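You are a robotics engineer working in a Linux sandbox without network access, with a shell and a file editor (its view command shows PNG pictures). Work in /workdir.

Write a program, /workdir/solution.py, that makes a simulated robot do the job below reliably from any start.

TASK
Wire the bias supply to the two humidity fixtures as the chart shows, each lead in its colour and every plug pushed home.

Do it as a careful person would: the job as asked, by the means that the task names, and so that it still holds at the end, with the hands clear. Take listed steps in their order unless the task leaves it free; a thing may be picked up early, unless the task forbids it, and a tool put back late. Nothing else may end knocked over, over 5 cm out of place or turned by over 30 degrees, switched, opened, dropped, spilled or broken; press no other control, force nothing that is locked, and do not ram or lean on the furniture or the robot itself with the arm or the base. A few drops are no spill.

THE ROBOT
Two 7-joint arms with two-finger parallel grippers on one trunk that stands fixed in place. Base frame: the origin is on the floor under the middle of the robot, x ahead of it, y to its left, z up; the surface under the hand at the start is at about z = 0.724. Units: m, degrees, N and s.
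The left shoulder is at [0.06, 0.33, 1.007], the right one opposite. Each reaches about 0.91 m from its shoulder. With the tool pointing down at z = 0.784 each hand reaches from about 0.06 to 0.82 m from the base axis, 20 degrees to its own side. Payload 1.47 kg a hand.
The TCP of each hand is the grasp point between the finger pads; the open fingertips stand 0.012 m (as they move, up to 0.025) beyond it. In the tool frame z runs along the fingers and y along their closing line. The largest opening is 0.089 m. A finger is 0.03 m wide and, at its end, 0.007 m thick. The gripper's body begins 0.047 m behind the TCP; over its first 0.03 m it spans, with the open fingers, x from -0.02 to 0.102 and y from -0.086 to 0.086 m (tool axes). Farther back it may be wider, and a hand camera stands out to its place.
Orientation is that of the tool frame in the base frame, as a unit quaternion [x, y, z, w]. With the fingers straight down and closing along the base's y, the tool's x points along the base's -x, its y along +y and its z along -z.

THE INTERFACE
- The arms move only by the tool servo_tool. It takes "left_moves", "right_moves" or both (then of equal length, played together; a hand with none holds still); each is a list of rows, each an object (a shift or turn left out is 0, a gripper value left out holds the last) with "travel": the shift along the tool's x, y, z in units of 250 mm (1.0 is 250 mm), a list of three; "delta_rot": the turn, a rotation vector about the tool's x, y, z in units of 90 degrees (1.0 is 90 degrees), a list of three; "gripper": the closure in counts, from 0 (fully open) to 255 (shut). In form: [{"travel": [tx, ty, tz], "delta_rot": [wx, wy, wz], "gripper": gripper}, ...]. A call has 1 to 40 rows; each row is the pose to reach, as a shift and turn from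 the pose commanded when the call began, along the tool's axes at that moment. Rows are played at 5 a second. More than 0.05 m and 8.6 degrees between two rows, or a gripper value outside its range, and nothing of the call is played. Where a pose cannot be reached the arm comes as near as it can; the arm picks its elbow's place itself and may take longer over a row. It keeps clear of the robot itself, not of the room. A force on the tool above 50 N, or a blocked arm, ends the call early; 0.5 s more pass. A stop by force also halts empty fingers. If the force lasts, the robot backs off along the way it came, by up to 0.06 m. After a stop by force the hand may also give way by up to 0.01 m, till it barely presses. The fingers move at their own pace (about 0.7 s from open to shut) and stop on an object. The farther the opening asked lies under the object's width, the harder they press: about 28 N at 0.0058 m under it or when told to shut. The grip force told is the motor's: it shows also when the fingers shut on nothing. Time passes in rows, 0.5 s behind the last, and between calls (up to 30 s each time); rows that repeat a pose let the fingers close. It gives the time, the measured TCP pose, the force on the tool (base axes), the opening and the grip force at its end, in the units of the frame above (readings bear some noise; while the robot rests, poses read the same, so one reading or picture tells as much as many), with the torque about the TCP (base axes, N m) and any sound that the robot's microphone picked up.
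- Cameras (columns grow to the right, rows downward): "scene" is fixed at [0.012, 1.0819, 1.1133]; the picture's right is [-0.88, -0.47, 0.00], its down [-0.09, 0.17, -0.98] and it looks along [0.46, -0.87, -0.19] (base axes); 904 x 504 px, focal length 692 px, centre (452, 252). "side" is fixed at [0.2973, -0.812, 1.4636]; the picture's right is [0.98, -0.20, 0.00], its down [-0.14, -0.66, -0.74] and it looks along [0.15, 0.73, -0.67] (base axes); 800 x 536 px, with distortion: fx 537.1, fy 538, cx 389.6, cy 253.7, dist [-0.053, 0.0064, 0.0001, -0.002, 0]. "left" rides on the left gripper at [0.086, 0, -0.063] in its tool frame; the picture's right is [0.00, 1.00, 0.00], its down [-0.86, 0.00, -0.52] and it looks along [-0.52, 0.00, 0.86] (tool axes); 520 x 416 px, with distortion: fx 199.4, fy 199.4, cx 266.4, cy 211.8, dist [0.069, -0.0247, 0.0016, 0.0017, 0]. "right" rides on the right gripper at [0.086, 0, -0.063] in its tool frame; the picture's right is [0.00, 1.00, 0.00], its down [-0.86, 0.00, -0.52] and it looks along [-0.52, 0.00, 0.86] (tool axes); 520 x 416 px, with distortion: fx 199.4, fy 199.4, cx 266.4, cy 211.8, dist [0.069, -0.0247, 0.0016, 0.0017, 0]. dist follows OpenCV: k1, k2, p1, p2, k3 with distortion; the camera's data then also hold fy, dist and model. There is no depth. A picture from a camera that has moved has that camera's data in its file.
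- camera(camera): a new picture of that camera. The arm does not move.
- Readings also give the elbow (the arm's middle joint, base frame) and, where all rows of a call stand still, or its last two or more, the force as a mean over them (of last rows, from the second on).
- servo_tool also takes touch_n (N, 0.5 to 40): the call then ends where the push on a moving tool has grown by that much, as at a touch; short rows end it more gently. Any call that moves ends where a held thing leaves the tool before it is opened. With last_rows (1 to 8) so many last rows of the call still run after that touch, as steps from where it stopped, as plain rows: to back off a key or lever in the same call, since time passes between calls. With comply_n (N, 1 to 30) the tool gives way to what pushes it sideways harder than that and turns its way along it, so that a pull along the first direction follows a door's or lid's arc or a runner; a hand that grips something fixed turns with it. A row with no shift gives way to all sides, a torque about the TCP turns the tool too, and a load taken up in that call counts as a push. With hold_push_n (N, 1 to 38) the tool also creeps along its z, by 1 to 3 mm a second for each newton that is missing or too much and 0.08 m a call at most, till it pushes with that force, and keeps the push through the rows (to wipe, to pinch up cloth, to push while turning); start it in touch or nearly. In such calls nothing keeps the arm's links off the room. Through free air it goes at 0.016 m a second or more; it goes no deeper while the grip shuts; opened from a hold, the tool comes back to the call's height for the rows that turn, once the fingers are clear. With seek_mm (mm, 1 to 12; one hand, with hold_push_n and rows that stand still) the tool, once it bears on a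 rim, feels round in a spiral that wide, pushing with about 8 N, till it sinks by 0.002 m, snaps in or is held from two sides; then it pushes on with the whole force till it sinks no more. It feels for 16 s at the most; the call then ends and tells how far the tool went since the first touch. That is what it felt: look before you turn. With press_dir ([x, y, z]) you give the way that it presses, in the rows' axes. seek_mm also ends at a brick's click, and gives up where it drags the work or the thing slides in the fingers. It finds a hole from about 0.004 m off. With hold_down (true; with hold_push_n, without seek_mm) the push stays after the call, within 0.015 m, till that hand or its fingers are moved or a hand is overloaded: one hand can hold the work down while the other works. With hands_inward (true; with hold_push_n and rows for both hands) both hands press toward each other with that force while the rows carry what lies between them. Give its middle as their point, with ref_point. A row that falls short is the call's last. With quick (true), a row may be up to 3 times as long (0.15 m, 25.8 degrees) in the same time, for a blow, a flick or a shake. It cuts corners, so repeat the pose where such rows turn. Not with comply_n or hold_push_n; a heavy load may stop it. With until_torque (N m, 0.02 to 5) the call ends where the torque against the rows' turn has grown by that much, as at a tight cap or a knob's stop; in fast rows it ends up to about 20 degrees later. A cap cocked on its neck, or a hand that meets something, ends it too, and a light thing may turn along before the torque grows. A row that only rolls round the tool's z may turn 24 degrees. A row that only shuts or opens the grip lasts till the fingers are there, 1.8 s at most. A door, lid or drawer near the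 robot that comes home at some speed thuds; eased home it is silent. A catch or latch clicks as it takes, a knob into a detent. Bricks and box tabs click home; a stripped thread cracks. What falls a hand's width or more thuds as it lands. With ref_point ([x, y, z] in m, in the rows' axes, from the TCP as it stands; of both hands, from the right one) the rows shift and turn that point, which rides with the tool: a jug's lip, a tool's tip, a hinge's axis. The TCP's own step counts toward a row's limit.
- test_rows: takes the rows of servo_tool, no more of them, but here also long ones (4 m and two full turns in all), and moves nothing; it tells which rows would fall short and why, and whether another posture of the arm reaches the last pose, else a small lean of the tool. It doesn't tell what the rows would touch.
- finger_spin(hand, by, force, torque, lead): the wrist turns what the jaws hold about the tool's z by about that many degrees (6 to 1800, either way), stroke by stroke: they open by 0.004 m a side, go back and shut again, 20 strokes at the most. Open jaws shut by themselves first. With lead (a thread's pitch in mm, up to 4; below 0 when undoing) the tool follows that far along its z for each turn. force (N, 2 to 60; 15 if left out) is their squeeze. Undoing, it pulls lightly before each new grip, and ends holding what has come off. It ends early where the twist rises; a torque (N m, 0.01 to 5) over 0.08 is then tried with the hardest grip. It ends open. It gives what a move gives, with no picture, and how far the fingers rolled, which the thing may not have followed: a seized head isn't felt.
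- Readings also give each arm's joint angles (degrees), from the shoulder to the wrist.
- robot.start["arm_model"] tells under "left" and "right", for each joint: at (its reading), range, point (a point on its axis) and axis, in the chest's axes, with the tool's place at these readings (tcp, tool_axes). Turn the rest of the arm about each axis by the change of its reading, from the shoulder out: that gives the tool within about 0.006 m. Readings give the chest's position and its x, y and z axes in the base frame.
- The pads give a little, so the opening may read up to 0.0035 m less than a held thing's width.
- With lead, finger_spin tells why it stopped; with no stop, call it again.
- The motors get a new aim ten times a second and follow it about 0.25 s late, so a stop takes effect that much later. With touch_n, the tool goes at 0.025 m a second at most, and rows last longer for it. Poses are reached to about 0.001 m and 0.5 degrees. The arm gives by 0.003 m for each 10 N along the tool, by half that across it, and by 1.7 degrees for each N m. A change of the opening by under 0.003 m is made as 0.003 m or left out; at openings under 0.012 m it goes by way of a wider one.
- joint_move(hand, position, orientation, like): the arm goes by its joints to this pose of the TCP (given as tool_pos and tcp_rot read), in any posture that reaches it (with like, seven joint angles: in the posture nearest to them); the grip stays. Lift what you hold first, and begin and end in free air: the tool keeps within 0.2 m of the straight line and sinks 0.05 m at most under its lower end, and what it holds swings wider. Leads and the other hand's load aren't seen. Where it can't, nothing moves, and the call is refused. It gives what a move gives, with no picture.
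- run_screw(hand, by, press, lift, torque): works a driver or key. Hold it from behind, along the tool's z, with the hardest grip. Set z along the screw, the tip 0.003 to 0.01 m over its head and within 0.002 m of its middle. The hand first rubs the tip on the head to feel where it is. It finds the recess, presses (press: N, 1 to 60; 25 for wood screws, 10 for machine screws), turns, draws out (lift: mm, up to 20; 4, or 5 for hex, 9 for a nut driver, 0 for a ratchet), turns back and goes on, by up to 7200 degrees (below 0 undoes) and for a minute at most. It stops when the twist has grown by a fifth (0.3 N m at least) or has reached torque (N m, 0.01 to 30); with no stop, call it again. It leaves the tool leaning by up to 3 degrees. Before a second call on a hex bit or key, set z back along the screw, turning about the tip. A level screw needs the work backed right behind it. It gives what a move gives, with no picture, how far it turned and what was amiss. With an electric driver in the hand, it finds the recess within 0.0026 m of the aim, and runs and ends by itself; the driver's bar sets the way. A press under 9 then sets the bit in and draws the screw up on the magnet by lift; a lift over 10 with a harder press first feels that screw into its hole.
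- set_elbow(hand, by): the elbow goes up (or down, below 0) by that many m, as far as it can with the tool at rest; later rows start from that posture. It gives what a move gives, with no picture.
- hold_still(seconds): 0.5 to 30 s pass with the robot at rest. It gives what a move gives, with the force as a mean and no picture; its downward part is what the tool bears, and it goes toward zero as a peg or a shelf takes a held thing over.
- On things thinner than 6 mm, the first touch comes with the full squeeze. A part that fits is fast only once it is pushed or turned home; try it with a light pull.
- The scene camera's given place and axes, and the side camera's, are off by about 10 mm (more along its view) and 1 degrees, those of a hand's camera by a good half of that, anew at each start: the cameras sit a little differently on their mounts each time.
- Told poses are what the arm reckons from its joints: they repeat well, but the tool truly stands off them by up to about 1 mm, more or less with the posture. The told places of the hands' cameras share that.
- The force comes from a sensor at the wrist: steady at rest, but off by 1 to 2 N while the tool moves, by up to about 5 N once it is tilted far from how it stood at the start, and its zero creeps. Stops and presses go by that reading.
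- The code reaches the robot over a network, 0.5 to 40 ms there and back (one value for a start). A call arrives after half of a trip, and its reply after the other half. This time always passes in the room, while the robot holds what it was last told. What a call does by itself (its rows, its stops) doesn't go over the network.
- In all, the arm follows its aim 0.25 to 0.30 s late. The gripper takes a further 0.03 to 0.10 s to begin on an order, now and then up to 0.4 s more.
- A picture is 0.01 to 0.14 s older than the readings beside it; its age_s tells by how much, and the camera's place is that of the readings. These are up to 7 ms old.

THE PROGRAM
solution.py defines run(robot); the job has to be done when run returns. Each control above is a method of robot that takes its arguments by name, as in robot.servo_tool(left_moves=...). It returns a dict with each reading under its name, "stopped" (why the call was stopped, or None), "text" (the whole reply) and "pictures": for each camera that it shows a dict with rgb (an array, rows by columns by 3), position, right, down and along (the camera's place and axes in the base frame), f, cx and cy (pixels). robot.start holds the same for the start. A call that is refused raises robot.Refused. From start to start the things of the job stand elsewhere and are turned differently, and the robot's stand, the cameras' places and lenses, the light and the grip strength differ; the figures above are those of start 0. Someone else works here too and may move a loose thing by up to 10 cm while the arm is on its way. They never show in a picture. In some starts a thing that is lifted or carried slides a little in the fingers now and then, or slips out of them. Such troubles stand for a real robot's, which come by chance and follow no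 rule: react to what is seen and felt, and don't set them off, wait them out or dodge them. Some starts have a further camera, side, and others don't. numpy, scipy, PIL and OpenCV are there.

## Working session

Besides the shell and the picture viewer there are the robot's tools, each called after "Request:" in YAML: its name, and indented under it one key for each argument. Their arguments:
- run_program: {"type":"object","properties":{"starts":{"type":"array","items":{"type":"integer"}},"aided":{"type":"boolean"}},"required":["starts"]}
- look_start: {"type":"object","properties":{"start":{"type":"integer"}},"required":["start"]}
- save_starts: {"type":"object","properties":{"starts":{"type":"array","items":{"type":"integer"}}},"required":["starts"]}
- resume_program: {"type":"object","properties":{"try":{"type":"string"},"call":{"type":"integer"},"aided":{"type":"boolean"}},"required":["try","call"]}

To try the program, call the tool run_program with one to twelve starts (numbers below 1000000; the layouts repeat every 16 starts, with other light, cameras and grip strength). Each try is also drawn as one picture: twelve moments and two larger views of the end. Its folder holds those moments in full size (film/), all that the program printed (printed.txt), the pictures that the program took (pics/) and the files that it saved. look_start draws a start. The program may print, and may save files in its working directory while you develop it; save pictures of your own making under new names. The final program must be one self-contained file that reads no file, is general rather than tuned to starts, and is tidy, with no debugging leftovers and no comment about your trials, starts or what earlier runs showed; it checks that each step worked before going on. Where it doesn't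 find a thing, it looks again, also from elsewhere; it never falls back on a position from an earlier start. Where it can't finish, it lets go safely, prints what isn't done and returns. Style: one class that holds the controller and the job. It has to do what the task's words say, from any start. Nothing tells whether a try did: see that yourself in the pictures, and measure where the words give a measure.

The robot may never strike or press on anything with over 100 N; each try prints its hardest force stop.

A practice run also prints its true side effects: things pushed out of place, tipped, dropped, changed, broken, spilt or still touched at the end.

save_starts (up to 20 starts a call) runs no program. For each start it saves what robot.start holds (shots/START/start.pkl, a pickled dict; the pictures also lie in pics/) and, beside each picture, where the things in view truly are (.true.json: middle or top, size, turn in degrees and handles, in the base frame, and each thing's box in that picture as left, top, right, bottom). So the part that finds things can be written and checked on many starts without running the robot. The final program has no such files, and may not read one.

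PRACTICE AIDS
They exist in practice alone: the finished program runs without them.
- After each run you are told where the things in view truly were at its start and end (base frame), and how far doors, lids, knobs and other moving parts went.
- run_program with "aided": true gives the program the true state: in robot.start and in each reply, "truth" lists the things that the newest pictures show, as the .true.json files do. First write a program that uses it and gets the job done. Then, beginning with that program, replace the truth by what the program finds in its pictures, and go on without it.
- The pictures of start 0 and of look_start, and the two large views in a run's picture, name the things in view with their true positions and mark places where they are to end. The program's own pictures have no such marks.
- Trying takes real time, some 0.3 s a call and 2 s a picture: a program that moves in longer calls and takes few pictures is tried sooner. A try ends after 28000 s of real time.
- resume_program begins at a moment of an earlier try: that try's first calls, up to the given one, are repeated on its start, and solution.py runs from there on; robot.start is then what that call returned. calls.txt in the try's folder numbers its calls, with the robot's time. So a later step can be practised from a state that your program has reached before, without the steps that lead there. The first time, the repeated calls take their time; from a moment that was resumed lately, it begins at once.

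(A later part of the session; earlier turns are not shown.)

```bash
cd /workdir && ls && wc -l solution.py && cmp solution.py final_v28.py && echo same && ls runs | tail -5
```

```text
__pycache__
ba.py
build.sh
cal2.py
cal3.py
cal4.py
cal5.py
cv.py
ed.py
exp_base.py
final.sh
final_v23.py
final_v28.py
fl.py
fl2.py
held.png
held.py
held2.py
held3.py
held4.py
held5.py
insp.py
insp_023_0.png
insp_023_1.png
insp_023_2.png
jacks.py
kin.py
lg.sh
mkres.py
mkstate.py
mock.py
mosaic.py
my
off.py
pics
pushes.py
runs
shots
show.py
sm.py
solution.py
src
src_v10
src_v17
src_v24
src_v26
src_v8
stands.py
start0
t_col.py
t_det.py
t_far.py
t_front.py
t_len.py
t_pull.py
t_rect.py
t_seat.py
t_tail.py
t_tail2.py
t_tail3.py
t_top.py
tail.pkl
vis.py
vv.png
vv.py
zs.py
1240 solution.py
same
027_start50054
027_start50073
027_start50090
027_start50108
027_start50125
```

```bash
cd /workdir && sed -n 1,420p solution.py
```

```text
"""Wires the bias supply to the two humidity fixtures with eight banana leads.

The work is planned in the bench frame: its origin is on the bench top under the middle of the
row of jacks, x points into the panels, y to the left and z up. A hand's pose is
(x, y, z, yaw, pitch, roll) in m and degrees; with all angles 0 the fingers point down and a
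held plug points along x.
"""
from contextlib import suppress
from itertools import product
from types import SimpleNamespace

import cv2
import numpy as np
from scipy import ndimage
from scipy.optimize import least_squares
from scipy.spatial.distance import cdist
from scipy.spatial.transform import Rotation

# The chart: supply output, lead colour, fixture jack.
CHART = [("1", "red", "A1"), ("2", "black", "A2"), ("5", "yellow", "A3"), ("6", "blue", "A4"),
         ("3", "yellow", "B1"), ("4", "blue", "B2"), ("7", "red", "B3"), ("8", "black", "B4")]
COLOURS = ("red", "yellow", "blue", "black")

# The instruments: their jacks from left to right, and the box that each belongs to.
JACKS = "A1 A2 A3 A4 1 2 3 4 5 6 7 8 B1 B2 B3 B4".split()
PITCH = 0.036
JACK_Y = np.r_[0.319 - PITCH * np.arange(4), 0.126 - PITCH * np.arange(8),
               -0.211 - PITCH * np.arange(4)]
JACK_Z = 0.042
JACK_BOX = np.repeat([0, 1, 2], [4, 8, 4])

# The leads: how red, yellow and blue differ from the bench top's colour, and a plug's measures
# along its axis from its middle.
TINTS = np.array([(0.56, 0.21, 0.23), (0.46, 0.40, 0.14), (0.19, 0.27, 0.54)]) - 1 / 3
LIGHTS = np.array([0.42, 0.85, 0.55])
PLUG_Z = 0.006
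BODY_REAR = -0.0162
PIN_TIP = 0.028
PIN_LENGTH = 0.016
# How many mm above its axis the outline of a pin's tip shows from the hand camera.
TIP_ROUNDING = 1.5
# How a plug looks from above: weight, whether brass, and places along and across it in mm.
PLUG_PATTERN = [(1.0, False, range(-15, 12, 2), (-5, -3.7, 0, 3.7, 5)),  # body
                (0.2, False, range(-26, -16, 2), (-2, 0, 2)),  # boot
                (0.2, False, range(-44, -28, 2), (0,)),  # cord
                (0.25, True, range(15, 27, 2), (0,)),  # pin
                (-0.5, False, range(-15, 12, 2), (-8, 8)),  # beside the body
                (-0.5, False, (14, 16, 19), (-5, -4, 4, 5)),  # beside the pin
                (-0.15, False, range(-32, -21, 2), (-6, 6)),  # beside the boot
                (-0.2, False, range(31, 44, 2), (0,))]  # beyond the pin
PLUG_SCORE = 0.7
SURE_SCORE = 0.95
CORD_LENGTH = 0.37
CORD_STEP = 0.004

# The robot.
SIDE = {"left": 1, "right": -1}
OTHER = {"left": "right", "right": "left"}
STANCES = list(product(SIDE, (1, -1)))
SHOULDER = np.array([0.06, 0.33, 1.007])
DOWN = Rotation.from_quat([0, 1, 0, 0])
FULL_GAP = 0.0888
REST_SPOT = {"left": (0.478, 0.367), "right": (0.424, -0.54)}
REST_BEARING = {"left": 5.0, "right": -30.0}
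REST_JOINTS = np.array([-90.0, 49.0, 109.0, 125.0, -46.0, 80.0, -128.0])
NEAREST = 0.22
HANDS_APART = 0.19
# By distance from the shoulder: how far the hand turns against the sense of its elbow.
TURN_LIMIT = ((0.3, 0.4, 0.5, 0.6, 0.7), (42, 38, 32, 23, 10))
HAND_OUTLINE = np.array([(0.02, 0.07), (0.02, -0.07), (-0.11, 0.04), (-0.11, -0.04)])
FINGERTIP = 0.025
WRIST = 0.247
# How far the aim has to lead the tool's pose for each newton of push along x.
GIVE = np.array([0.0005, 0.0, 0.00017, 0.0, 0.05, 0.0])
AHEAD, UP = np.eye(6)[[0, 2]]

# The handling: the opening round a plug, how far behind its middle it is held, and TCP heights.
OPEN_GAP = 0.021
HOLD = 0.008
CLEAR_Z = 0.115
VIEW_Z = 0.15
CARRY_Z = 0.13
HOIST_Z = 0.46
# How far a carried plug keeps from its mate, so that the cord clears the bench but stays slack.
TETHER = 0.24
PULLS = 3
FIRM_PUSH = 22
MOST_PUSH = 43
# By how many degrees the hand may lean back on a plug, to reach a jack that is far away.
LEANS = (0, 4, 8, 12, 16)
# Tries at a jack: how many mm to aim off it, to the arm's own side and up, and the hand's tilt.
INSERT_TRIES = ((0, 0.8, 0), (0.5, 2.5, 2), (1, -2, -2), (0.5, 4, 8), (2, 1, 0), (-2, 1, 0))
STANDOFF = 0.01
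# By how many mm a held plug's tip stands too high: the tilt of the hand that levels the plug.
TILT_FOR_RISE = ((-4, 0, 14), (8, 0, -12))


def heading(yaw):
    """The level unit vector at a yaw in degrees."""
    return np.array([np.cos(np.radians(yaw)), np.sin(np.radians(yaw))])


def wrap(angle):
    """An angle in degrees, brought into [-180, 180)."""
    return (angle + 180.0) % 360.0 - 180.0


def ramp(value, none, full):
    return np.clip((value - none) / (full - none), 0.0, 1.0)


def grid(along, across):
    return np.reshape(np.meshgrid(along, across), (2, -1)).T


def place(points, xy, yaw):
    """Points given along and across a heading from a spot, as bench points."""
    return xy + points @ np.array([heading(yaw), heading(yaw + 90)])


def on_bench(xy):
    """Whether a point is on the free part of the bench top."""
    return -0.34 < xy[0] < (-0.012 if abs(xy[1]) < 0.35 else 0.08) and -0.45 < xy[1] < 0.52


def lane(plug):
    """Points along a loose plug and the straight run of cord behind it."""
    return place(grid(np.arange(-0.2, 0.03, 0.005), (0,)), plug.xy, plug.yaw)


def in_bow(plug, xy):
    """Whether a point lies within the bow that a plug's lead makes once it is wired."""
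    ends = JACK_Y[[plug.jack, plug.mate.jack]]
    half = np.ptp(ends) / 2
    depth = 0.05 + 0.9 * np.sqrt((CORD_LENGTH / 2) ** 2 - half ** 2)
    return np.hypot(xy[0] / depth, (xy[1] - ends.mean()) / (half + 0.03)) < 1


def attitude(pose):
    """The rotation of the tool frame at a pose."""
    return Rotation.from_euler("ZYX", [pose[3], -pose[4], pose[5]], degrees=True) * DOWN


def pose_at(xy, z, yaw=0.0, pitch=0.0, roll=0.0):
    return np.array([xy[0], xy[1], z, yaw, pitch, roll], float)


def grasp_at(xy, yaw, lean):
    """The pose that has the fingertips on the bench on either side of a plug."""
    back = HOLD + 0.0003 * lean
    return pose_at(xy - back * heading(yaw), FINGERTIP + 0.0002 * lean, yaw, lean)


class BiasWiring:
    """The controller and the job."""

    def __init__(self, robot):
        self.robot = robot
        self.reply = robot.start
        self.arms = {hand: SimpleNamespace(origin=np.zeros(3), yaw=0.0, mount=np.zeros(6),
                                           jacks=None, sense=0, aim=np.zeros(6), resting=False)
                     for hand in SIDE}
        self.plugs = []
        for hand in SIDE:
            self.arms[hand].aim = self.measured(hand)

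    # ------------------------------------------------------------------ moving

    def to_base(self, hand, pose):
        arm = self.arms[hand]
        turn = Rotation.from_euler("z", arm.yaw, degrees=True)
        return np.r_[arm.origin + turn.apply(pose[:3]), pose[3] + arm.yaw, pose[4:]]

    def to_bench(self, hand, pose):
        arm = self.arms[hand]
        turn = Rotation.from_euler("z", -arm.yaw, degrees=True)
        return np.r_[turn.apply(pose[:3] - arm.origin), pose[3] - arm.yaw, pose[4:]]

    def set_frame(self, hand, origin, yaw):
        """Places the bench frame as this arm reckons it."""
        arm = self.arms[hand]
        aim = self.to_base(hand, arm.aim)
        arm.origin, arm.yaw = np.array(origin), yaw
        arm.aim = self.to_bench(hand, aim)

    def measured(self, hand):
        turn = Rotation.from_quat(self.reply[hand + "_tcp_rot"]) * DOWN.inv()
        yaw, pitch, roll = turn.as_euler("ZYX", degrees=True)
        pose = self.to_bench(hand, np.r_[self.reply[hand + "_tool_pos"], yaw, -pitch, roll])
        near = self.arms[hand].aim[3]
        pose[3] = near + wrap(pose[3] - near)
        return pose

    def force(self, hand):
        turn = Rotation.from_euler("z", -self.arms[hand].yaw, degrees=True)
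        return turn.apply(self.reply[hand + "_force"])

    def gap(self, hand):
        return self.reply[hand + "_finger_gap"]

    def heard(self, sound):
        return sound in str(self.reply.get("heard"))

    def move(self, hand, *poses, gap=None, step=0.04, loaded=False, **options):
        """Takes a hand straight through the poses; tells whether it got there unstopped.

        `gap` is the opening to take, above the work if the way leads there. `loaded` marks a move
        that ends in contact, where the measured pose says nothing about the commanded one.
        """
        arm = self.arms[hand]
        arm.resting, path = False, [arm.aim]
        for pose in poses:
            start, change = path[-1], pose - path[-1]
            count = max(np.linalg.norm(change[:3]) / step, np.abs(change[3:]).sum() / 8.0, 1)
            count = int(np.ceil(count))
            path += [start + change * k / count for k in range(1, count + 1)]
        for first in range(1, len(path), 40):
            part = path[first:first + 40]
            back = attitude(arm.aim).inv()
            rows = [{"travel": (back.apply(pose[:3] - arm.aim[:3]) / 0.25).tolist(),
                     "delta_rot": ((back * attitude(pose)).as_rotvec(degrees=True) / 90).tolist()}
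                    for pose in part]
            if gap is not None:
                clear = np.argmax([pose[2] > CLEAR_Z - 0.005 for pose in part])
                rows[clear]["gripper"] = int(round(255 * (1 - gap / FULL_GAP)))
            self.reply = self.robot.servo_tool(**{hand + "_moves": rows}, **options)
            now = self.measured(hand)
            miss = now - part[-1]
            far = np.linalg.norm(miss[:3]) > 0.003 or np.abs(miss[3:]).max() > 1.0
            if self.reply["stopped"] or far and "out of reach" in self.reply["text"]:
                arm.aim = now
                return False
            arm.aim = part[-1] + miss * (0.0 if loaded else 1.0 if far else 0.3)
        return True

    def swing(self, hand, pose, like, tries=5):
        """Takes an arm by its joints to a base pose; the search for a way can fail by chance."""
        try:
            self.reply = self.robot.joint_move(hand=hand, position=pose[:3].tolist(),
                                               orientation=attitude(pose).as_quat().tolist(),
                                               like=like.tolist())
        except self.robot.Refused:
            if tries == 1:
                raise
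            self.swing(hand, pose, like, tries - 1)

    @staticmethod
    def rest_pose(hand, sense):
        return pose_at(REST_SPOT[hand], 0.96, REST_BEARING[hand] + 15 * sense)

    def rest(self, hand, sense):
        """Brings an arm to its resting place with its elbow to the left (sense 1) or right (-1).

        The last joint's end stop lies near the working direction, so the elbow's side decides
        which way the hand can turn freely.
        """
        arm, side, bearing = self.arms[hand], SIDE[hand], REST_BEARING[hand]
        pose = self.rest_pose(hand, sense)
        like = REST_JOINTS.copy()
        like[::2] *= side * sense
        like[0] -= side * bearing
        self.swing(hand, pose, like)
        arm.aim = self.to_bench(hand, pose)
        arm.sense, arm.resting = sense, True

    def stretch(self, hand, pose):
        """The wrist's bearing and distance from its shoulder, and the most that can be."""
        wrist = np.r_[pose[:3] - attitude(pose).apply([0, 0, WRIST]), pose[3:]]
        x, y, z = self.to_base(hand, wrist)[:3] - SHOULDER * [1, SIDE[hand], 1]
        bearing = np.degrees(np.arctan2(y, x)) - self.arms[hand].yaw
        return bearing, np.hypot(x, y), 0.066 + np.sqrt(0.645 ** 2 - z ** 2)

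    def reach_margin(self, hand, sense, pose, leeway=6):
        """How far a pose lies within an arm's reach, in degrees of turn or the like.

        `leeway` is by how many degrees the pose's yaw may go beyond an easy one.
        """
        bearing, radius, farthest = self.stretch(hand, pose)
        turn = sense * (pose[3] - bearing)
        apart = np.linalg.norm(self.to_base(hand, pose)[:2] - REST_SPOT[OTHER[hand]])
        room = min(farthest - radius, radius - NEAREST, apart - HANDS_APART)
        return min(turn + leeway + np.interp(radius, *TURN_LIMIT), 240 - turn, 400 * room)

    def within_reach(self, hand, pose):
        """The nearest pose that the arm takes with ease."""
        bearing, radius, farthest = self.stretch(hand, pose)
        sense, easy = self.arms[hand].sense, np.clip(radius, NEAREST, farthest)
        turn = max(sense * (pose[3] - bearing), -np.interp(easy, *TURN_LIMIT))
        xy = pose[:2] + (easy - radius) * heading(bearing)
        return pose_at(xy, pose[2], bearing + sense * turn, *pose[4:])

    def withdraw(self, hand):
        """Lifts an empty hand out of the cords by feel, slackening any that clings to it."""
        arm = self.arms[hand]
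        if arm.aim[2] > CLEAR_Z - 0.005:
            return
        for _ in range(5):
            if self.move(hand, arm.aim + max(CLEAR_Z - arm.aim[2], 0.02) * UP, touch_n=5):
                return
            drag = self.force(hand)[:2] + [2, 0]
            shift = 0.03 * drag / max(np.linalg.norm(drag), 1)
            shift[0] = min(shift[0], max(-0.06 - arm.aim[0], 0))
            self.move(hand, arm.aim + pose_at(shift, 0), touch_n=5)

    def travel(self, hand, pose, gap=FULL_GAP):
        """Takes an empty hand to a pose, over the instruments and the cords."""
        self.withdraw(hand)
        way = [pose + (CLEAR_Z - pose[2]) * UP] if pose[2] < CLEAR_Z - 0.005 else []
        return self.move(hand, *way, pose, gap=gap)

    def park(self, hand):
        arm = self.arms[hand]
        if not arm.resting:
            self.travel(hand, self.to_bench(hand, self.rest_pose(hand, arm.sense)))
            self.rest(hand, arm.sense)

    def approach(self, hand, pose, gap=FULL_GAP):
        """Travels to a pose; an arm that falls short sets out again with its elbow reset."""
        if self.travel(hand, pose, gap):
            return True
        self.park(hand)
        return self.travel(hand, pose, gap)

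    def take_hand(self, hand, sense):
        """Makes this the working hand, with the other one out of its way."""
        self.park(OTHER[hand])
        if self.arms[hand].sense != sense:
            self.park(hand)
            self.rest(hand, sense)

    # ------------------------------------------------------------------ cameras

    def shoot(self, hand):
        """A picture from a hand camera, with the camera's told pose in the base frame."""
        self.reply = self.robot.hold_still(seconds=0.5)
        data = self.robot.camera(camera=hand)["pictures"][hand]
        axes = np.array([data["right"], data["down"], data["along"]], float).T
        lens = np.array([[data["f"], 0, data["cx"]], [0, data.get("fy", data["f"]), data["cy"]],
                         [0, 0, 1]], float)
        return SimpleNamespace(hand=hand, rgb=np.asarray(data["rgb"], np.float32), lens=lens,
                               dist=np.array(data.get("dist", np.zeros(5)), float),
                               told_axes=Rotation.from_matrix(axes).as_matrix(),
                               told_place=np.array(data["position"], float),
                               tool=self.measured(hand), gap=self.gap(hand))

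    @staticmethod
    def locate(view, mount, origin, yaw):
        """Sets a view's true place and axes in the bench frame."""
        back = Rotation.from_euler("z", -yaw, degrees=True).as_matrix()
        view.axes = back @ view.told_axes @ Rotation.from_rotvec(mount[3:]).as_matrix()
        view.place = back @ (view.told_place + view.told_axes @ mount[:3] - origin)
        return view

    def look(self, hand):
        arm = self.arms[hand]
        return self.locate(self.shoot(hand), arm.mount, arm.origin, arm.yaw)

    @staticmethod
    def project(view, points):
        """Pixels of points; those far outside the field of view land far outside the picture."""
        local = (np.asarray(points) - view.place) @ view.axes
        depth = np.maximum(local[..., 2], 1e-3)
        x, y = np.clip(local[..., 0] / depth, -1.6, 1.6), np.clip(local[..., 1] / depth, -1.3, 1.3)
        k1, k2, p1, p2, k3 = view.dist
        r2 = x * x + y * y
        scale = 1 + r2 * (k1 + r2 * (k2 + r2 * k3))
        u = x * scale + 2 * p1 * x * y + p2 * (r2 + 2 * x * x)
        v = y * scale + p1 * (r2 + 2 * y * y) + 2 * p2 * x * y
        return np.stack([u, v], -1) * view.lens.diagonal()[:2] + view.lens[:2, 2]

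    @staticmethod
    def rays(view, pixels):
        flat = cv2.undistortPoints(np.array(pixels, float).reshape(-1, 1, 2), view.lens, view.dist)
        return np.c_[flat[:, 0], np.ones(len(flat))] @ view.axes.T

    # ------------------------------------------------------------------ finding the jacks

    @staticmethod
    def dark_discs(view):
        """Middles of the dark ellipses in a picture: the collars of free jacks."""
        grey = cv2.GaussianBlur(cv2.cvtColor(view.rgb, cv2.COLOR_RGB2GRAY), (0, 0), 0.6)
        ground = cv2.morphologyEx(grey, cv2.MORPH_CLOSE, np.ones((27, 27), np.uint8))
        dark = cv2.resize(grey / np.maximum(ground, 1), None, fx=3, fy=3) < 0.62
        found = []
        for rim in cv2.findContours(dark.astype(np.uint8), cv2.RETR_LIST, cv2.CHAIN_APPROX_NONE)[0]:
            if not 150 < -cv2.contourArea(rim, True) < 9000:
                continue
            middle, size, turn = cv2.fitEllipse(rim)
            spokes = (rim[:, 0] - middle) @ np.c_[heading(turn), heading(turn + 90)]
            if size[0] > 0.3 * size[1] and np.linalg.norm(2 * spokes / size, axis=1).std() < 0.05:
                found.append((np.array(middle) - 1) / 3)
        return np.reshape(found, (-1, 2))

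    def match_row(self, view, height, middle_y, leeway):
        """Finds the row's pattern among a view's discs, its middle within `leeway` of `middle_y`.

        Gives the row's middle and yaw and the (jack, disc) pairs, or None where it is unsure.
        """
        if len(view.discs) < 6:
            return None
        rays = self.rays(view, view.discs)
        spots = rays[:, :2] * ((height - view.place[2]) / np.minimum(rays[:, 2:], -1e-3))
        yaws = np.arange(-35.0, 35.0, 0.5)
        depths = heading(yaws).T @ spots.T
        votes = np.exp(-0.5 * ((depths[:, :, None] - depths[:, None, :]) / 0.003) ** 2)
        i, j = np.unravel_index(votes.sum(2).argmax(), depths.shape)
        members = np.flatnonzero(votes[i, j] > 0.3)
        across = heading(yaws[i] + 90)
        ahead = view.place[:2] + depths[i, j] * heading(yaws[i])
        scales = np.arange(0.8, 1.2, 0.005)
        shifts = (middle_y - ahead[1]) / across[1] + np.arange(-leeway, leeway, 0.002)
        along = scales[:, None, None] * (spots[members] @ across) - shifts[None, :, None]
        misses = np.abs(along[..., None] - JACK_Y)
        scores = np.exp(-0.5 * (misses.min(3) / 0.005) ** 2).sum(2)
        a, b = np.unravel_index(scores.argmax(), scores.shape)
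        rival = scores[:, np.abs(shifts - shifts[b]) > 0.025].max(initial=0)
        if scores[a, b] < max(5.5, rival + 0.6):
            return None
        middle = view.place + scales[a] * (np.r_[ahead, height] - view.place)
        middle[:2] += shifts[b] * across
```

Request:
run_program:
  starts: [60000,60017,60034,60051,60068,60085,60102,60119,60136,60153,60170,60187]

```text
start 60000: the program ran to its end; ended at 818 s after 487 calls; force stops 0; side effects: none; picture: runs/028_start60000/film.png
truly, at the start (base frame, m): red test lead middle [0.413, 0.196, 0.732]; red banana plug middle [0.487, 0.292, 0.736], turned -51.0 degrees; red banana plug middle [0.522, 0.248, 0.736], turned -51.0 degrees; black test lead middle [0.39, 0.093, 0.733]; black banana plug middle [0.519, 0.085, 0.736], turned -99.0 degrees; black banana plug middle [0.498, 0.032, 0.736], turned -106.0 degrees; yellow test lead middle [0.37, 0.131, 0.734]; yellow banana plug middle [0.483, 0.175, 0.736], turned -74.0 degrees; yellow banana plug middle [0.494, 0.137, 0.736], turned -79.0 degrees; blue test lead middle [0.416, -0.044, 0.732]; blue banana plug middle [0.531, -0.005, 0.736], turned -85.0 degrees; blue banana plug middle [0.536, -0.061, 0.736], turned -85.0 degrees; yellow test lead middle [0.494, -0.391, 0.732]; yellow banana plug middle [0.593, -0.322, 0.736], turned -69.0 degrees; yellow banana plug middle [0.613, -0.374, 0.736], turned -69.0 degrees; blue test lead middle [0.408, -0.278, 0.732]
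truly, at the end (base frame, m): red test lead middle [0.485, 0.123, 0.753]; red banana plug middle [0.578, 0.234, 0.772], turned -82.0 degrees; red banana plug middle [0.604, 0.043, 0.772], turned -82.0 degrees; black test lead middle [0.485, 0.088, 0.747]; black banana plug middle [0.583, 0.199, 0.772], turned -82.0 degrees; black banana plug middle [0.609, 0.007, 0.772], turned -82.0 degrees; yellow test lead middle [0.511, 0.023, 0.753]; yellow banana plug middle [0.623, -0.1, 0.772], turned 98.0 degrees; yellow banana plug middle [0.587, 0.163, 0.772], turned 98.0 degrees; blue test lead middle [0.52, -0.017, 0.751]; blue banana plug middle [0.592, 0.127, 0.772], turned -82.0 degrees; blue banana plug middle [0.628, -0.135, 0.772], turned -82.0 degrees; yellow test lead middle [0.569, -0.166, 0.768]; yellow banana plug middle [0.613, -0.028, 0.772], turned -82.0 degrees; yellow banana plug middle [0.649, -0.291, 0.772], turned -82.0 degrees; blue test lead middle [0.537, -0.209, 0.751]

start 60017: the program ran to its end; ended at 703 s after 441 calls; force stops 0; side effects: none; picture: runs/028_start60017/film.png
truly, at the start (base frame, m): red test lead middle [0.388, 0.206, 0.716]; red banana plug middle [0.465, 0.3, 0.72], turned -52.0 degrees; red banana plug middle [0.498, 0.255, 0.72], turned -53.0 degrees; black test lead middle [0.429, -0.008, 0.716]; black banana plug middle [0.522, 0.067, 0.72], turned -76.0 degrees; black banana plug middle [0.557, 0.022, 0.72], turned -61.0 degrees; yellow test lead middle [0.316, 0.108, 0.716]; yellow banana plug middle [0.43, 0.157, 0.72], turned -73.0 degrees; yellow banana plug middle [0.438, 0.109, 0.72], turned -81.0 degrees; blue test lead middle [0.418, -0.05, 0.718]; blue banana plug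 middle [0.539, -0.042, 0.72], turned -96.0 degrees; blue banana plug middle [0.53, -0.089, 0.72], turned -98.0 degrees; yellow test lead middle [0.405, -0.395, 0.716]; yellow banana plug middle [0.507, -0.331, 0.72], turned -72.0 degrees; yellow banana plug middle [0.525, -0.385, 0.72], turned -72.0 degrees; blue test lead middle [0.42, -0.244, 0.716]
truly, at the end (base frame, m): red test lead middle [0.487, 0.115, 0.737]; red banana plug middle [0.589, 0.217, 0.756], turned -87.0 degrees; red banana plug middle [0.599, 0.024, 0.756], turned -87.0 degrees; black test lead middle [0.483, 0.078, 0.732]; black banana plug middle [0.591, 0.181, 0.756], turned -87.0 degrees; black banana plug middle [0.601, -0.011, 0.756], turned -87.0 degrees; yellow test lead middle [0.505, 0.009, 0.736]; yellow banana plug middle [0.593, 0.145, 0.756], turned -87.0 degrees; yellow banana plug middle [0.606, -0.119, 0.756], turned -87.0 degrees; blue test lead middle [0.51, -0.028, 0.734]; blue banana plug middle [0.594, 0.109, 0.756], turned -87.0 degrees; blue banana plug middle [0.608, -0.155, 0.756], turned -87.0 degrees; yellow test lead middle [0.518, -0.185, 0.738]; yellow banana plug middle [0.603, -0.048, 0.756], turned -87.0 degrees; yellow banana plug middle [0.616, -0.312, 0.756], turned -87.0 degrees; blue test lead middle [0.512, -0.22, 0.734]

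start 60034: the program ran to its end; ended at 785 s after 506 calls; force stops 0; side effects: none; picture: runs/028_start60034/film.png
truly, at the start (base frame, m): red test lead middle [0.376, 0.308, 0.722]; red banana plug middle [0.497, 0.308, 0.726], turned -103.0 degrees; red banana plug middle [0.484, 0.254, 0.726], turned -104.0 degrees; black test lead middle [0.325, 0.092, 0.722]; black banana plug middle [0.449, 0.121, 0.726], turned -89.0 degrees; black banana plug middle [0.45, 0.065, 0.726], turned -89.0 degrees; yellow test lead middle [0.278, 0.186, 0.722]; yellow banana plug middle [0.399, 0.212, 0.726], turned -91.0 degrees; yellow banana plug middle [0.399, 0.156, 0.726], turned -91.0 degrees; blue test lead middle [0.358, -0.046, 0.722]; blue banana plug middle [0.472, -0.005, 0.726], turned -84.0 degrees; blue banana plug middle [0.479, -0.061, 0.726], turned -84.0 degrees; yellow test lead middle [0.313, -0.355, 0.723]; yellow banana plug middle [0.418, -0.291, 0.726], turned -73.0 degrees; yellow banana plug middle [0.431, -0.347, 0.726], turned -72.0 degrees; blue test lead middle [0.396, -0.296, 0.722]
truly, at the end (base frame, m): red test lead middle [0.436, 0.145, 0.744]; red banana plug middle [0.534, 0.252, 0.762], turned -85.0 degrees; red banana plug middle [0.551, 0.059, 0.762], turned -85.0 degrees; black test lead middle [0.434, 0.111, 0.737]; black banana plug middle [0.537, 0.216, 0.762], turned -85.0 degrees; black banana plug middle [0.554, 0.024, 0.762], turned -85.0 degrees; yellow test lead middle [0.458, 0.039, 0.741]; yellow banana plug middle [0.54, 0.18, 0.762], turned -85.0 degrees; yellow banana plug middle [0.564, -0.084, 0.762], turned -85.0 degrees; blue test lead middle [0.492, 0.007, 0.748]; blue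 banana plug middle [0.543, 0.144, 0.762], turned -84.0 degrees; blue banana plug middle [0.567, -0.12, 0.762], turned -84.0 degrees; yellow test lead middle [0.48, -0.153, 0.741]; yellow banana plug middle [0.558, -0.012, 0.762], turned -85.0 degrees; yellow banana plug middle [0.582, -0.276, 0.762], turned -85.0 degrees; blue test lead middle [0.473, -0.189, 0.741]

start 60051: the program ran to its end; ended at 857 s after 526 calls; force stops 0; side effects: none; picture: runs/028_start60051/film.png
truly, at the start (base frame, m): red test lead middle [0.389, 0.303, 0.714]; red banana plug middle [0.498, 0.355, 0.718], turned -78.0 degrees; red banana plug middle [0.51, 0.3, 0.718], turned -78.0 degrees; black test lead middle [0.322, 0.011, 0.715]; black banana plug middle [0.431, 0.085, 0.718], turned -68.0 degrees; black banana plug middle [0.441, 0.03, 0.718], turned -69.0 degrees; yellow test lead middle [0.279, 0.117, 0.714]; yellow banana plug middle [0.387, 0.178, 0.718], turned -73.0 degrees; yellow banana plug middle [0.403, 0.125, 0.718], turned -73.0 degrees; blue test lead middle [0.339, -0.055, 0.715]; blue banana plug middle [0.447, -0.018, 0.718], turned -84.0 degrees; blue banana plug middle [0.465, -0.069, 0.718], turned -84.0 degrees; yellow test lead middle [0.321, -0.294, 0.714]; yellow banana plug middle [0.441, -0.301, 0.718], turned -106.0 degrees; yellow banana plug middle [0.426, -0.355, 0.718], turned -106.0 degrees; blue test lead middle [0.428, -0.283, 0.715]
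truly, at the end (base frame, m): red test lead middle [0.438, 0.137, 0.731]; red banana plug middle [0.534, 0.243, 0.754], turned -84.0 degrees; red banana plug middle [0.552, 0.051, 0.754], turned -85.0 degrees; black test lead middle [0.434, 0.099, 0.732]; black banana plug middle [0.538, 0.207, 0.754], turned -84.0 degrees; black banana plug middle [0.556, 0.015, 0.754], turned -85.0 degrees; yellow test lead middle [0.46, 0.028, 0.733]; yellow banana plug middle [0.541, 0.171, 0.754], turned -84.0 degrees; yellow banana plug middle [0.566, -0.092, 0.754], turned -85.0 degrees; blue test lead middle [0.466, -0.005, 0.733]; blue banana plug middle [0.544, 0.135, 0.754], turned -84.0 degrees; blue banana plug middle [0.569, -0.128, 0.754], turned -85.0 degrees; yellow test lead middle [0.481, -0.161, 0.736]; yellow banana plug middle [0.559, -0.021, 0.754], turned -84.0 degrees; yellow banana plug middle [0.584, -0.285, 0.754], turned -85.0 degrees; blue test lead middle [0.502, -0.195, 0.746]

start 60068: the program ran to its end; ended at 1858 s after 1032 calls; force stops 0; side effects: none; picture: runs/028_start60068/film.png
truly, at the start (base frame, m): red test lead middle [0.346, 0.328, 0.718]; red banana plug middle [0.467, 0.317, 0.722], turned -109.0 degrees; red banana plug middle [0.448, 0.264, 0.722], turned -109.0 degrees; black test lead middle [0.397, 0.03, 0.718]; black banana plug middle [0.502, 0.1, 0.722], turned -69.0 degrees; black banana plug middle [0.522, 0.048, 0.722], turned -69.0 degrees; yellow test lead middle [0.354, 0.174, 0.718]; yellow banana plug middle [0.476, 0.197, 0.722], turned -92.0 degrees; yellow banana plug middle [0.474, 0.141, 0.722], turned -93.0 degrees; blue test lead middle [0.458, -0.045, 0.718]; blue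 banana plug middle [0.569, 0.006, 0.722], turned -79.0 degrees; blue banana plug middle [0.579, -0.049, 0.722], turned -79.0 degrees; yellow test lead middle [0.419, -0.385, 0.718]; yellow banana plug middle [0.511, -0.306, 0.722], turned -62.0 degrees; yellow banana plug middle [0.535, -0.357, 0.722], turned -58.0 degrees; blue test lead middle [0.51, -0.362, 0.719]
truly, at the end (base frame, m): red test lead middle [0.509, 0.144, 0.74]; red banana plug middle [0.603, 0.246, 0.758], turned -83.0 degrees; red banana plug middle [0.626, 0.054, 0.757], turned -82.0 degrees; black test lead middle [0.508, 0.1, 0.734]; black banana plug middle [0.607, 0.21, 0.758], turned -83.0 degrees; black banana plug middle [0.631, 0.019, 0.758], turned -83.0 degrees; yellow test lead middle [0.534, 0.031, 0.737]; yellow banana plug middle [0.612, 0.174, 0.758], turned -83.0 degrees; yellow banana plug middle [0.644, -0.089, 0.758], turned -83.0 degrees; blue test lead middle [0.542, -0.004, 0.736]; blue banana plug middle [0.616, 0.139, 0.758], turned -83.0 degrees; blue banana plug middle [0.649, -0.124, 0.758], turned -83.0 degrees; yellow test lead middle [0.571, -0.158, 0.757]; yellow banana plug middle [0.635, -0.017, 0.758], turned -83.0 degrees; yellow banana plug middle [0.668, -0.28, 0.758], turned -83.0 degrees; blue test lead middle [0.578, -0.177, 0.748]

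start 60085: the program ran to its end; ended at 980 s after 549 calls; force stops 0; side effects: none; picture: runs/028_start60085/film.png
truly, at the start (base frame, m): red test lead middle [0.461, 0.24, 0.731]; red banana plug middle [0.582, 0.23, 0.735], turned -108.0 degrees; red banana plug middle [0.565, 0.177, 0.735], turned -108.0 degrees; black test lead middle [0.498, 0.057, 0.731]; black banana plug middle [0.622, 0.084, 0.735], turned -91.0 degrees; black banana plug middle [0.621, 0.028, 0.735], turned -91.0 degrees; yellow test lead middle [0.549, 0.21, 0.732]; yellow banana plug middle [0.673, 0.208, 0.735], turned -108.0 degrees; yellow banana plug middle [0.656, 0.155, 0.735], turned -108.0 degrees; blue test lead middle [0.519, -0.025, 0.731]; blue banana plug middle [0.64, -0.026, 0.735], turned -104.0 degrees; blue banana plug middle [0.626, -0.08, 0.735], turned -104.0 degrees; yellow test lead middle [0.414, -0.298, 0.731]; yellow banana plug middle [0.535, -0.299, 0.735], turned -104.0 degrees; yellow banana plug middle [0.521, -0.354, 0.735], turned -104.0 degrees; blue test lead middle [0.421, -0.195, 0.731]
truly, at the end (base frame, m): red test lead middle [0.6, 0.138, 0.752]; red banana plug middle [0.722, 0.21, 0.771], turned -100.0 degrees; red banana plug middle [0.688, 0.02, 0.771], turned -100.0 degrees; black test lead middle [0.587, 0.099, 0.747]; black banana plug middle [0.716, 0.175, 0.771], turned -100.0 degrees; black banana plug middle [0.681, -0.015, 0.771], turned -100.0 degrees; yellow test lead middle [0.599, 0.032, 0.754]; yellow banana plug middle [0.662, -0.122, 0.771], turned -100.0 degrees; yellow banana plug middle [0.709, 0.139, 0.771], turned 57.0 degrees; blue test lead middle [0.589, -0.01, 0.752];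 blue banana plug middle [0.703, 0.104, 0.771], turned -100.0 degrees; blue banana plug middle [0.656, -0.157, 0.771], turned -100.0 degrees; yellow test lead middle [0.561, -0.166, 0.755]; yellow banana plug middle [0.675, -0.051, 0.771], turned -100.0 degrees; yellow banana plug middle [0.628, -0.311, 0.771], turned -101.0 degrees; blue test lead middle [0.546, -0.199, 0.75]

start 60102: the program ran to its end; ended at 813 s after 493 calls; force stops 0; side effects: none; picture: runs/028_start60102/film.png
truly, at the start (base frame, m): red test lead middle [0.484, 0.283, 0.727]; red banana plug middle [0.6, 0.249, 0.73], turned -120.0 degrees; red banana plug middle [0.573, 0.201, 0.73], turned -120.0 degrees; black test lead middle [0.409, 0.048, 0.727]; black banana plug middle [0.536, 0.032, 0.731], turned -109.0 degrees; black banana plug middle [0.517, -0.02, 0.73], turned -109.0 degrees; yellow test lead middle [0.474, 0.079, 0.727]; yellow banana plug middle [0.592, 0.116, 0.73], turned -85.0 degrees; yellow banana plug middle [0.597, 0.061, 0.73], turned -85.0 degrees; blue test lead middle [0.44, -0.053, 0.727]; blue banana plug middle [0.56, -0.068, 0.73], turned -111.0 degrees; blue banana plug middle [0.54, -0.121, 0.73], turned -111.0 degrees; yellow test lead middle [0.302, -0.341, 0.727]; yellow banana plug middle [0.422, -0.36, 0.73], turned -113.0 degrees; yellow banana plug middle [0.4, -0.412, 0.73], turned -113.0 degrees; blue test lead middle [0.338, -0.242, 0.727]
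truly, at the end (base frame, m): red test lead middle [0.536, 0.075, 0.748]; red banana plug middle [0.662, 0.146, 0.766], turned -103.0 degrees; red banana plug middle [0.619, -0.042, 0.766], turned -103.0 degrees; black test lead middle [0.522, 0.04, 0.742]; black banana plug middle [0.654, 0.111, 0.766], turned -103.0 degrees; black banana plug middle [0.611, -0.077, 0.766], turned -103.0 degrees; yellow test lead middle [0.522, -0.035, 0.749]; yellow banana plug middle [0.646, 0.076, 0.766], turned -103.0 degrees; yellow banana plug middle [0.587, -0.183, 0.766], turned -103.0 degrees; blue test lead middle [0.518, -0.068, 0.748]; blue banana plug middle [0.638, 0.041, 0.766], turned -103.0 degrees; blue banana plug middle [0.579, -0.218, 0.766], turned -103.0 degrees; yellow test lead middle [0.485, -0.221, 0.747]; yellow banana plug middle [0.603, -0.112, 0.766], turned -103.0 degrees; yellow banana plug middle [0.544, -0.371, 0.766], turned -103.0 degrees; blue test lead middle [0.468, -0.256, 0.744]

start 60119: the program ran to its end; ended at 870 s after 503 calls; force stops 0; side effects: none; picture: runs/028_start60119/film.png
truly, at the start (base frame, m): red test lead middle [0.389, 0.204, 0.73]; red banana plug middle [0.504, 0.24, 0.733], turned -86.0 degrees; red banana plug middle [0.508, 0.184, 0.733], turned -86.0 degrees; black test lead middle [0.463, 0.074, 0.73]; black banana plug middle [0.586, 0.043, 0.733], turned -117.0 degrees; black banana plug middle [0.561, -0.007, 0.733], turned -117.0 degrees; yellow test lead middle [0.469, 0.204, 0.734]; yellow banana plug middle [0.576, 0.146, 0.733], turned -132.0 degrees; yellow banana plug middle [0.538, 0.104, 0.733], turned -132.0 degrees; blue test lead middle [0.393, -0.079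, 0.73]; blue banana plug middle [0.513, -0.061, 0.733], turned -95.0 degrees; blue banana plug middle [0.508, -0.116, 0.733], turned -95.0 degrees; yellow test lead middle [0.382, -0.34, 0.73]; yellow banana plug middle [0.502, -0.354, 0.733], turned -110.0 degrees; yellow banana plug middle [0.483, -0.406, 0.733], turned -110.0 degrees; blue test lead middle [0.344, -0.226, 0.73]
truly, at the end (base frame, m): red test lead middle [0.53, 0.089, 0.75]; red banana plug middle [0.652, 0.164, 0.769], turned -100.0 degrees; red banana plug middle [0.617, -0.026, 0.769], turned -101.0 degrees; black test lead middle [0.518, 0.055, 0.745]; black banana plug middle [0.646, 0.129, 0.769], turned -100.0 degrees; black banana plug middle [0.611, -0.061, 0.769], turned -101.0 degrees; yellow test lead middle [0.52, -0.02, 0.748]; yellow banana plug middle [0.639, 0.093, 0.769], turned -100.0 degrees; yellow banana plug middle [0.591, -0.167, 0.769], turned -101.0 degrees; blue test lead middle [0.519, -0.056, 0.748]; blue banana plug middle [0.633, 0.058, 0.769], turned -100.0 degrees; blue banana plug middle [0.585, -0.203, 0.769], turned -101.0 degrees; yellow test lead middle [0.491, -0.211, 0.751]; yellow banana plug middle [0.604, -0.097, 0.769], turned -100.0 degrees; yellow banana plug middle [0.557, -0.357, 0.769], turned -101.0 degrees; blue test lead middle [0.476, -0.244, 0.746]

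start 60136: the program ran to its end; ended at 895 s after 516 calls; force stops 0; side effects: none; picture: runs/028_start60136/film.png
truly, at the start (base frame, m): red test lead middle [0.612, 0.275, 0.727]; red banana plug middle [0.732, 0.261, 0.73], turned -110.0 degrees; red banana plug middle [0.713, 0.209, 0.73], turned -110.0 degrees; black test lead middle [0.437, 0.046, 0.727]; black banana plug middle [0.559, 0.006, 0.73], turned -123.0 degrees; black banana plug middle [0.528, -0.041, 0.73], turned -123.0 degrees; yellow test lead middle [0.398, 0.139, 0.727]; yellow banana plug middle [0.517, 0.107, 0.73], turned -118.0 degrees; yellow banana plug middle [0.491, 0.058, 0.73], turned -118.0 degrees; blue test lead middle [0.404, -0.122, 0.728]; blue banana plug middle [0.521, -0.088, 0.73], turned -88.0 degrees; blue banana plug middle [0.523, -0.144, 0.73], turned -91.0 degrees; yellow test lead middle [0.286, -0.38, 0.727]; yellow banana plug middle [0.403, -0.351, 0.73], turned -89.0 degrees; yellow banana plug middle [0.404, -0.407, 0.73], turned -89.0 degrees; blue test lead middle [0.327, -0.251, 0.727]
truly, at the end (base frame, m): red test lead middle [0.535, 0.059, 0.745]; red banana plug middle [0.659, 0.133, 0.766], turned -102.0 degrees; red banana plug middle [0.62, -0.056, 0.766], turned -102.0 degrees; black test lead middle [0.522, 0.026, 0.742]; black banana plug middle [0.652, 0.098, 0.766], turned -102.0 degrees; black banana plug middle [0.613, -0.091, 0.766], turned -102.0 degrees; yellow test lead middle [0.525, -0.048, 0.746]; yellow banana plug middle [0.645, 0.063, 0.766], turned -102.0 degrees; yellow banana plug middle [0.591, -0.197, 0.766], turned -102.0 degrees; blue test lead middle [0.52, -0.084, 0.749];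 blue banana plug middle [0.637, 0.028, 0.766], turned -102.0 degrees; blue banana plug middle [0.584, -0.232, 0.766], turned -102.0 degrees; yellow test lead middle [0.49, -0.237, 0.747]; yellow banana plug middle [0.605, -0.126, 0.766], turned -102.0 degrees; yellow banana plug middle [0.552, -0.386, 0.766], turned -102.0 degrees; blue test lead middle [0.473, -0.273, 0.744]

start 60153: the program ran to its end; ended at 1097 s after 613 calls; force stops 0; side effects: none; picture: runs/028_start60153/film.png
truly, at the start (base frame, m): red test lead middle [0.529, 0.209, 0.713]; red banana plug middle [0.628, 0.279, 0.716], turned -68.0 degrees; red banana plug middle [0.649, 0.227, 0.716], turned -68.0 degrees; black test lead middle [0.37, 0.005, 0.714]; black banana plug middle [0.511, 0.031, 0.716], turned -88.0 degrees; black banana plug middle [0.471, -0.015, 0.717], turned -75.0 degrees; yellow test lead middle [0.431, 0.211, 0.714]; yellow banana plug middle [0.538, 0.148, 0.717], turned -131.0 degrees; yellow banana plug middle [0.499, 0.108, 0.716], turned -134.0 degrees; blue test lead middle [0.366, -0.054, 0.714]; blue banana plug middle [0.486, -0.067, 0.716], turned -108.0 degrees; blue banana plug middle [0.468, -0.119, 0.716], turned -110.0 degrees; yellow test lead middle [0.247, -0.337, 0.713]; yellow banana plug middle [0.356, -0.283, 0.717], turned -77.0 degrees; yellow banana plug middle [0.368, -0.338, 0.716], turned -77.0 degrees; blue test lead middle [0.345, -0.275, 0.716]
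truly, at the end (base frame, m): red test lead middle [0.505, 0.081, 0.734]; red banana plug middle [0.626, 0.161, 0.753], turned -99.0 degrees; red banana plug middle [0.596, -0.03, 0.752], turned -99.0 degrees; black test lead middle [0.495, 0.048, 0.73]; black banana plug middle [0.62, 0.125, 0.752], turned -99.0 degrees; black banana plug middle [0.591, -0.065, 0.752], turned -99.0 degrees; yellow test lead middle [0.5, -0.027, 0.731]; yellow banana plug middle [0.615, 0.09, 0.753], turned -99.0 degrees; yellow banana plug middle [0.574, -0.172, 0.752], turned -99.0 degrees; blue test lead middle [0.499, -0.061, 0.731]; blue banana plug middle [0.609, 0.054, 0.753], turned -99.0 degrees; blue banana plug middle [0.568, -0.207, 0.752], turned -99.0 degrees; yellow test lead middle [0.479, -0.221, 0.731]; yellow banana plug middle [0.585, -0.101, 0.752], turned -99.0 degrees; yellow banana plug middle [0.544, -0.363, 0.752], turned -99.0 degrees; blue test lead middle [0.471, -0.272, 0.731]

start 60170: the program ran to its end; ended at 895 s after 523 calls; force stops 0; side effects: none; picture: runs/028_start60170/film.png
truly, at the start (base frame, m): red test lead middle [0.394, 0.204, 0.729]; red banana plug middle [0.507, 0.247, 0.733], turned -83.0 degrees; red banana plug middle [0.515, 0.191, 0.733], turned -83.0 degrees; black test lead middle [0.42, 0.012, 0.729]; black banana plug middle [0.547, 0.007, 0.733], turned -103.0 degrees; black banana plug middle [0.532, -0.047, 0.733], turned -105.0 degrees; yellow test lead middle [0.41, 0.099, 0.729]; yellow banana plug middle [0.53, 0.134, 0.733], turned -82.0 degrees; yellow banana plug middle [0.53, 0.078, 0.733], turned -91.0 degrees; blue test lead middle [0.346, -0.087, 0.729]; blue banana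 plug middle [0.467, -0.082, 0.733], turned -101.0 degrees; blue banana plug middle [0.456, -0.137, 0.733], turned -101.0 degrees; yellow test lead middle [0.286, -0.41, 0.729]; yellow banana plug middle [0.401, -0.401, 0.733], turned -99.0 degrees; yellow banana plug middle [0.402, -0.455, 0.733], turned -101.0 degrees; blue test lead middle [0.335, -0.34, 0.729]
truly, at the end (base frame, m): red test lead middle [0.489, 0.059, 0.75]; red banana plug middle [0.61, 0.138, 0.769], turned -99.0 degrees; red banana plug middle [0.579, -0.053, 0.769], turned -99.0 degrees; black test lead middle [0.477, 0.024, 0.744]; black banana plug middle [0.604, 0.102, 0.768], turned -99.0 degrees; black banana plug middle [0.573, -0.088, 0.768], turned -99.0 degrees; yellow test lead middle [0.483, -0.048, 0.748]; yellow banana plug middle [0.598, 0.067, 0.769], turned -99.0 degrees; yellow banana plug middle [0.556, -0.195, 0.769], turned -99.0 degrees; blue test lead middle [0.481, -0.085, 0.748]; blue banana plug middle [0.592, 0.031, 0.768], turned -99.0 degrees; blue banana plug middle [0.55, -0.23, 0.768], turned -100.0 degrees; yellow test lead middle [0.456, -0.24, 0.75]; yellow banana plug middle [0.567, -0.124, 0.769], turned -99.0 degrees; yellow banana plug middle [0.524, -0.385, 0.768], turned -100.0 degrees; blue test lead middle [0.441, -0.274, 0.748]

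start 60187: the program ran to its end; ended at 1186 s after 667 calls; force stops 0; side effects: none; picture: runs/028_start60187/film.png
truly, at the start (base frame, m): red test lead middle [0.408, 0.331, 0.723]; red banana plug middle [0.529, 0.322, 0.727], turned -107.0 degrees; red banana plug middle [0.513, 0.269, 0.727], turned -107.0 degrees; black test lead middle [0.445, 0.009, 0.723]; black banana plug middle [0.546, 0.085, 0.727], turned -66.0 degrees; black banana plug middle [0.569, 0.034, 0.727], turned -66.0 degrees; yellow test lead middle [0.432, 0.164, 0.723]; yellow banana plug middle [0.545, 0.214, 0.727], turned -79.0 degrees; yellow banana plug middle [0.556, 0.16, 0.727], turned -79.0 degrees; blue test lead middle [0.493, -0.065, 0.723]; blue banana plug middle [0.602, -0.012, 0.727], turned -78.0 degrees; blue banana plug middle [0.614, -0.067, 0.727], turned -78.0 degrees; yellow test lead middle [0.544, -0.38, 0.724]; yellow banana plug middle [0.633, -0.299, 0.727], turned -65.0 degrees; yellow banana plug middle [0.66, -0.349, 0.727], turned -65.0 degrees; blue test lead middle [0.54, -0.221, 0.723]
truly, at the end (base frame, m): red test lead middle [0.555, 0.142, 0.74]; red banana plug middle [0.644, 0.254, 0.763], turned -80.0 degrees; red banana plug middle [0.676, 0.064, 0.763], turned -81.0 degrees; black test lead middle [0.556, 0.098, 0.739]; black banana plug middle [0.65, 0.219, 0.762], turned -81.0 degrees; black banana plug middle [0.682, 0.028, 0.763], turned -81.0 degrees; yellow test lead middle [0.583, 0.037, 0.744]; yellow banana plug middle [0.656, 0.183, 0.763], turned -80.0 degrees; yellow banana plug middle [0.699, -0.078, 0.762], turned -81.0 degrees; blue test lead middle [0.593, 0.002, 0.742]; blue banana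 plug middle [0.662, 0.147, 0.763], turned -80.0 degrees; blue banana plug middle [0.705, -0.114, 0.763], turned -81.0 degrees; yellow test lead middle [0.619, -0.156, 0.746]; yellow banana plug middle [0.687, -0.007, 0.762], turned -81.0 degrees; yellow banana plug middle [0.731, -0.269, 0.763], turned -81.0 degrees; blue test lead middle [0.617, -0.19, 0.741]
```

```bash
cd /workdir && for d in runs/028_*; do echo "== $d"; cat $d/printed.txt | head -20; done; cat insp.py; python insp.py 028; ls runs/028_start60000 runs/028_start60000/pics | head -40
```

```text
== runs/028_start60000
== runs/028_start60017
== runs/028_start60034
== runs/028_start60051
== runs/028_start60068
== runs/028_start60085
== runs/028_start60102
== runs/028_start60119
== runs/028_start60136
== runs/028_start60153
== runs/028_start60170
== runs/028_start60187
import sys, glob, os
import numpy as np
from PIL import Image, ImageDraw
run = sys.argv[1]
dirs = sorted(glob.glob(f'runs/{run}_start*'), key=lambda d: int(d.split('start')[1]))
for part in range(0, len(dirs), 4):
    rows = []
    for d in dirs[part:part+4]:
        pics = sorted(glob.glob(d + '/pics/*.png'), key=lambda p: int(os.path.basename(p).split('_')[0]))
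        pics = [p for p in pics if 'left' in p or 'right' in p][-4:]
        ims = []
        for p in pics:
            im = Image.open(p).convert('RGB').rotate(180).crop((110, 130, 400, 330))
            im = im.resize((435, 300), Image.LANCZOS)
            ImageDraw.Draw(im).text((2, 2), d.split('start')[1] + ' ' + os.path.basename(p), fill=(0, 255, 0))
            ims.append(np.array(im))
        rows.append(np.hstack(ims))
    Image.fromarray(np.vstack(rows)).save(f'insp_{run}_{part//4}.png')
runs/028_start60000:
calls.txt
film
film.png
pics
printed.txt
solution.py

runs/028_start60000/pics:
000_left.json
000_left.png
000_right.json
000_right.png
000_scene.json
000_scene.png
000_side.json
000_side.png
006_left.json
006_left.png
010_left.json
010_left.png
013_left.json
013_left.png
017_left.json
017_left.png
020_left.json
020_left.png
024_left.json
024_left.png
027_left.json
027_left.png
033_right.json
033_right.png
037_right.json
037_right.png
040_right.json
040_right.png
044_right.json
044_right.png
047_right.json
```

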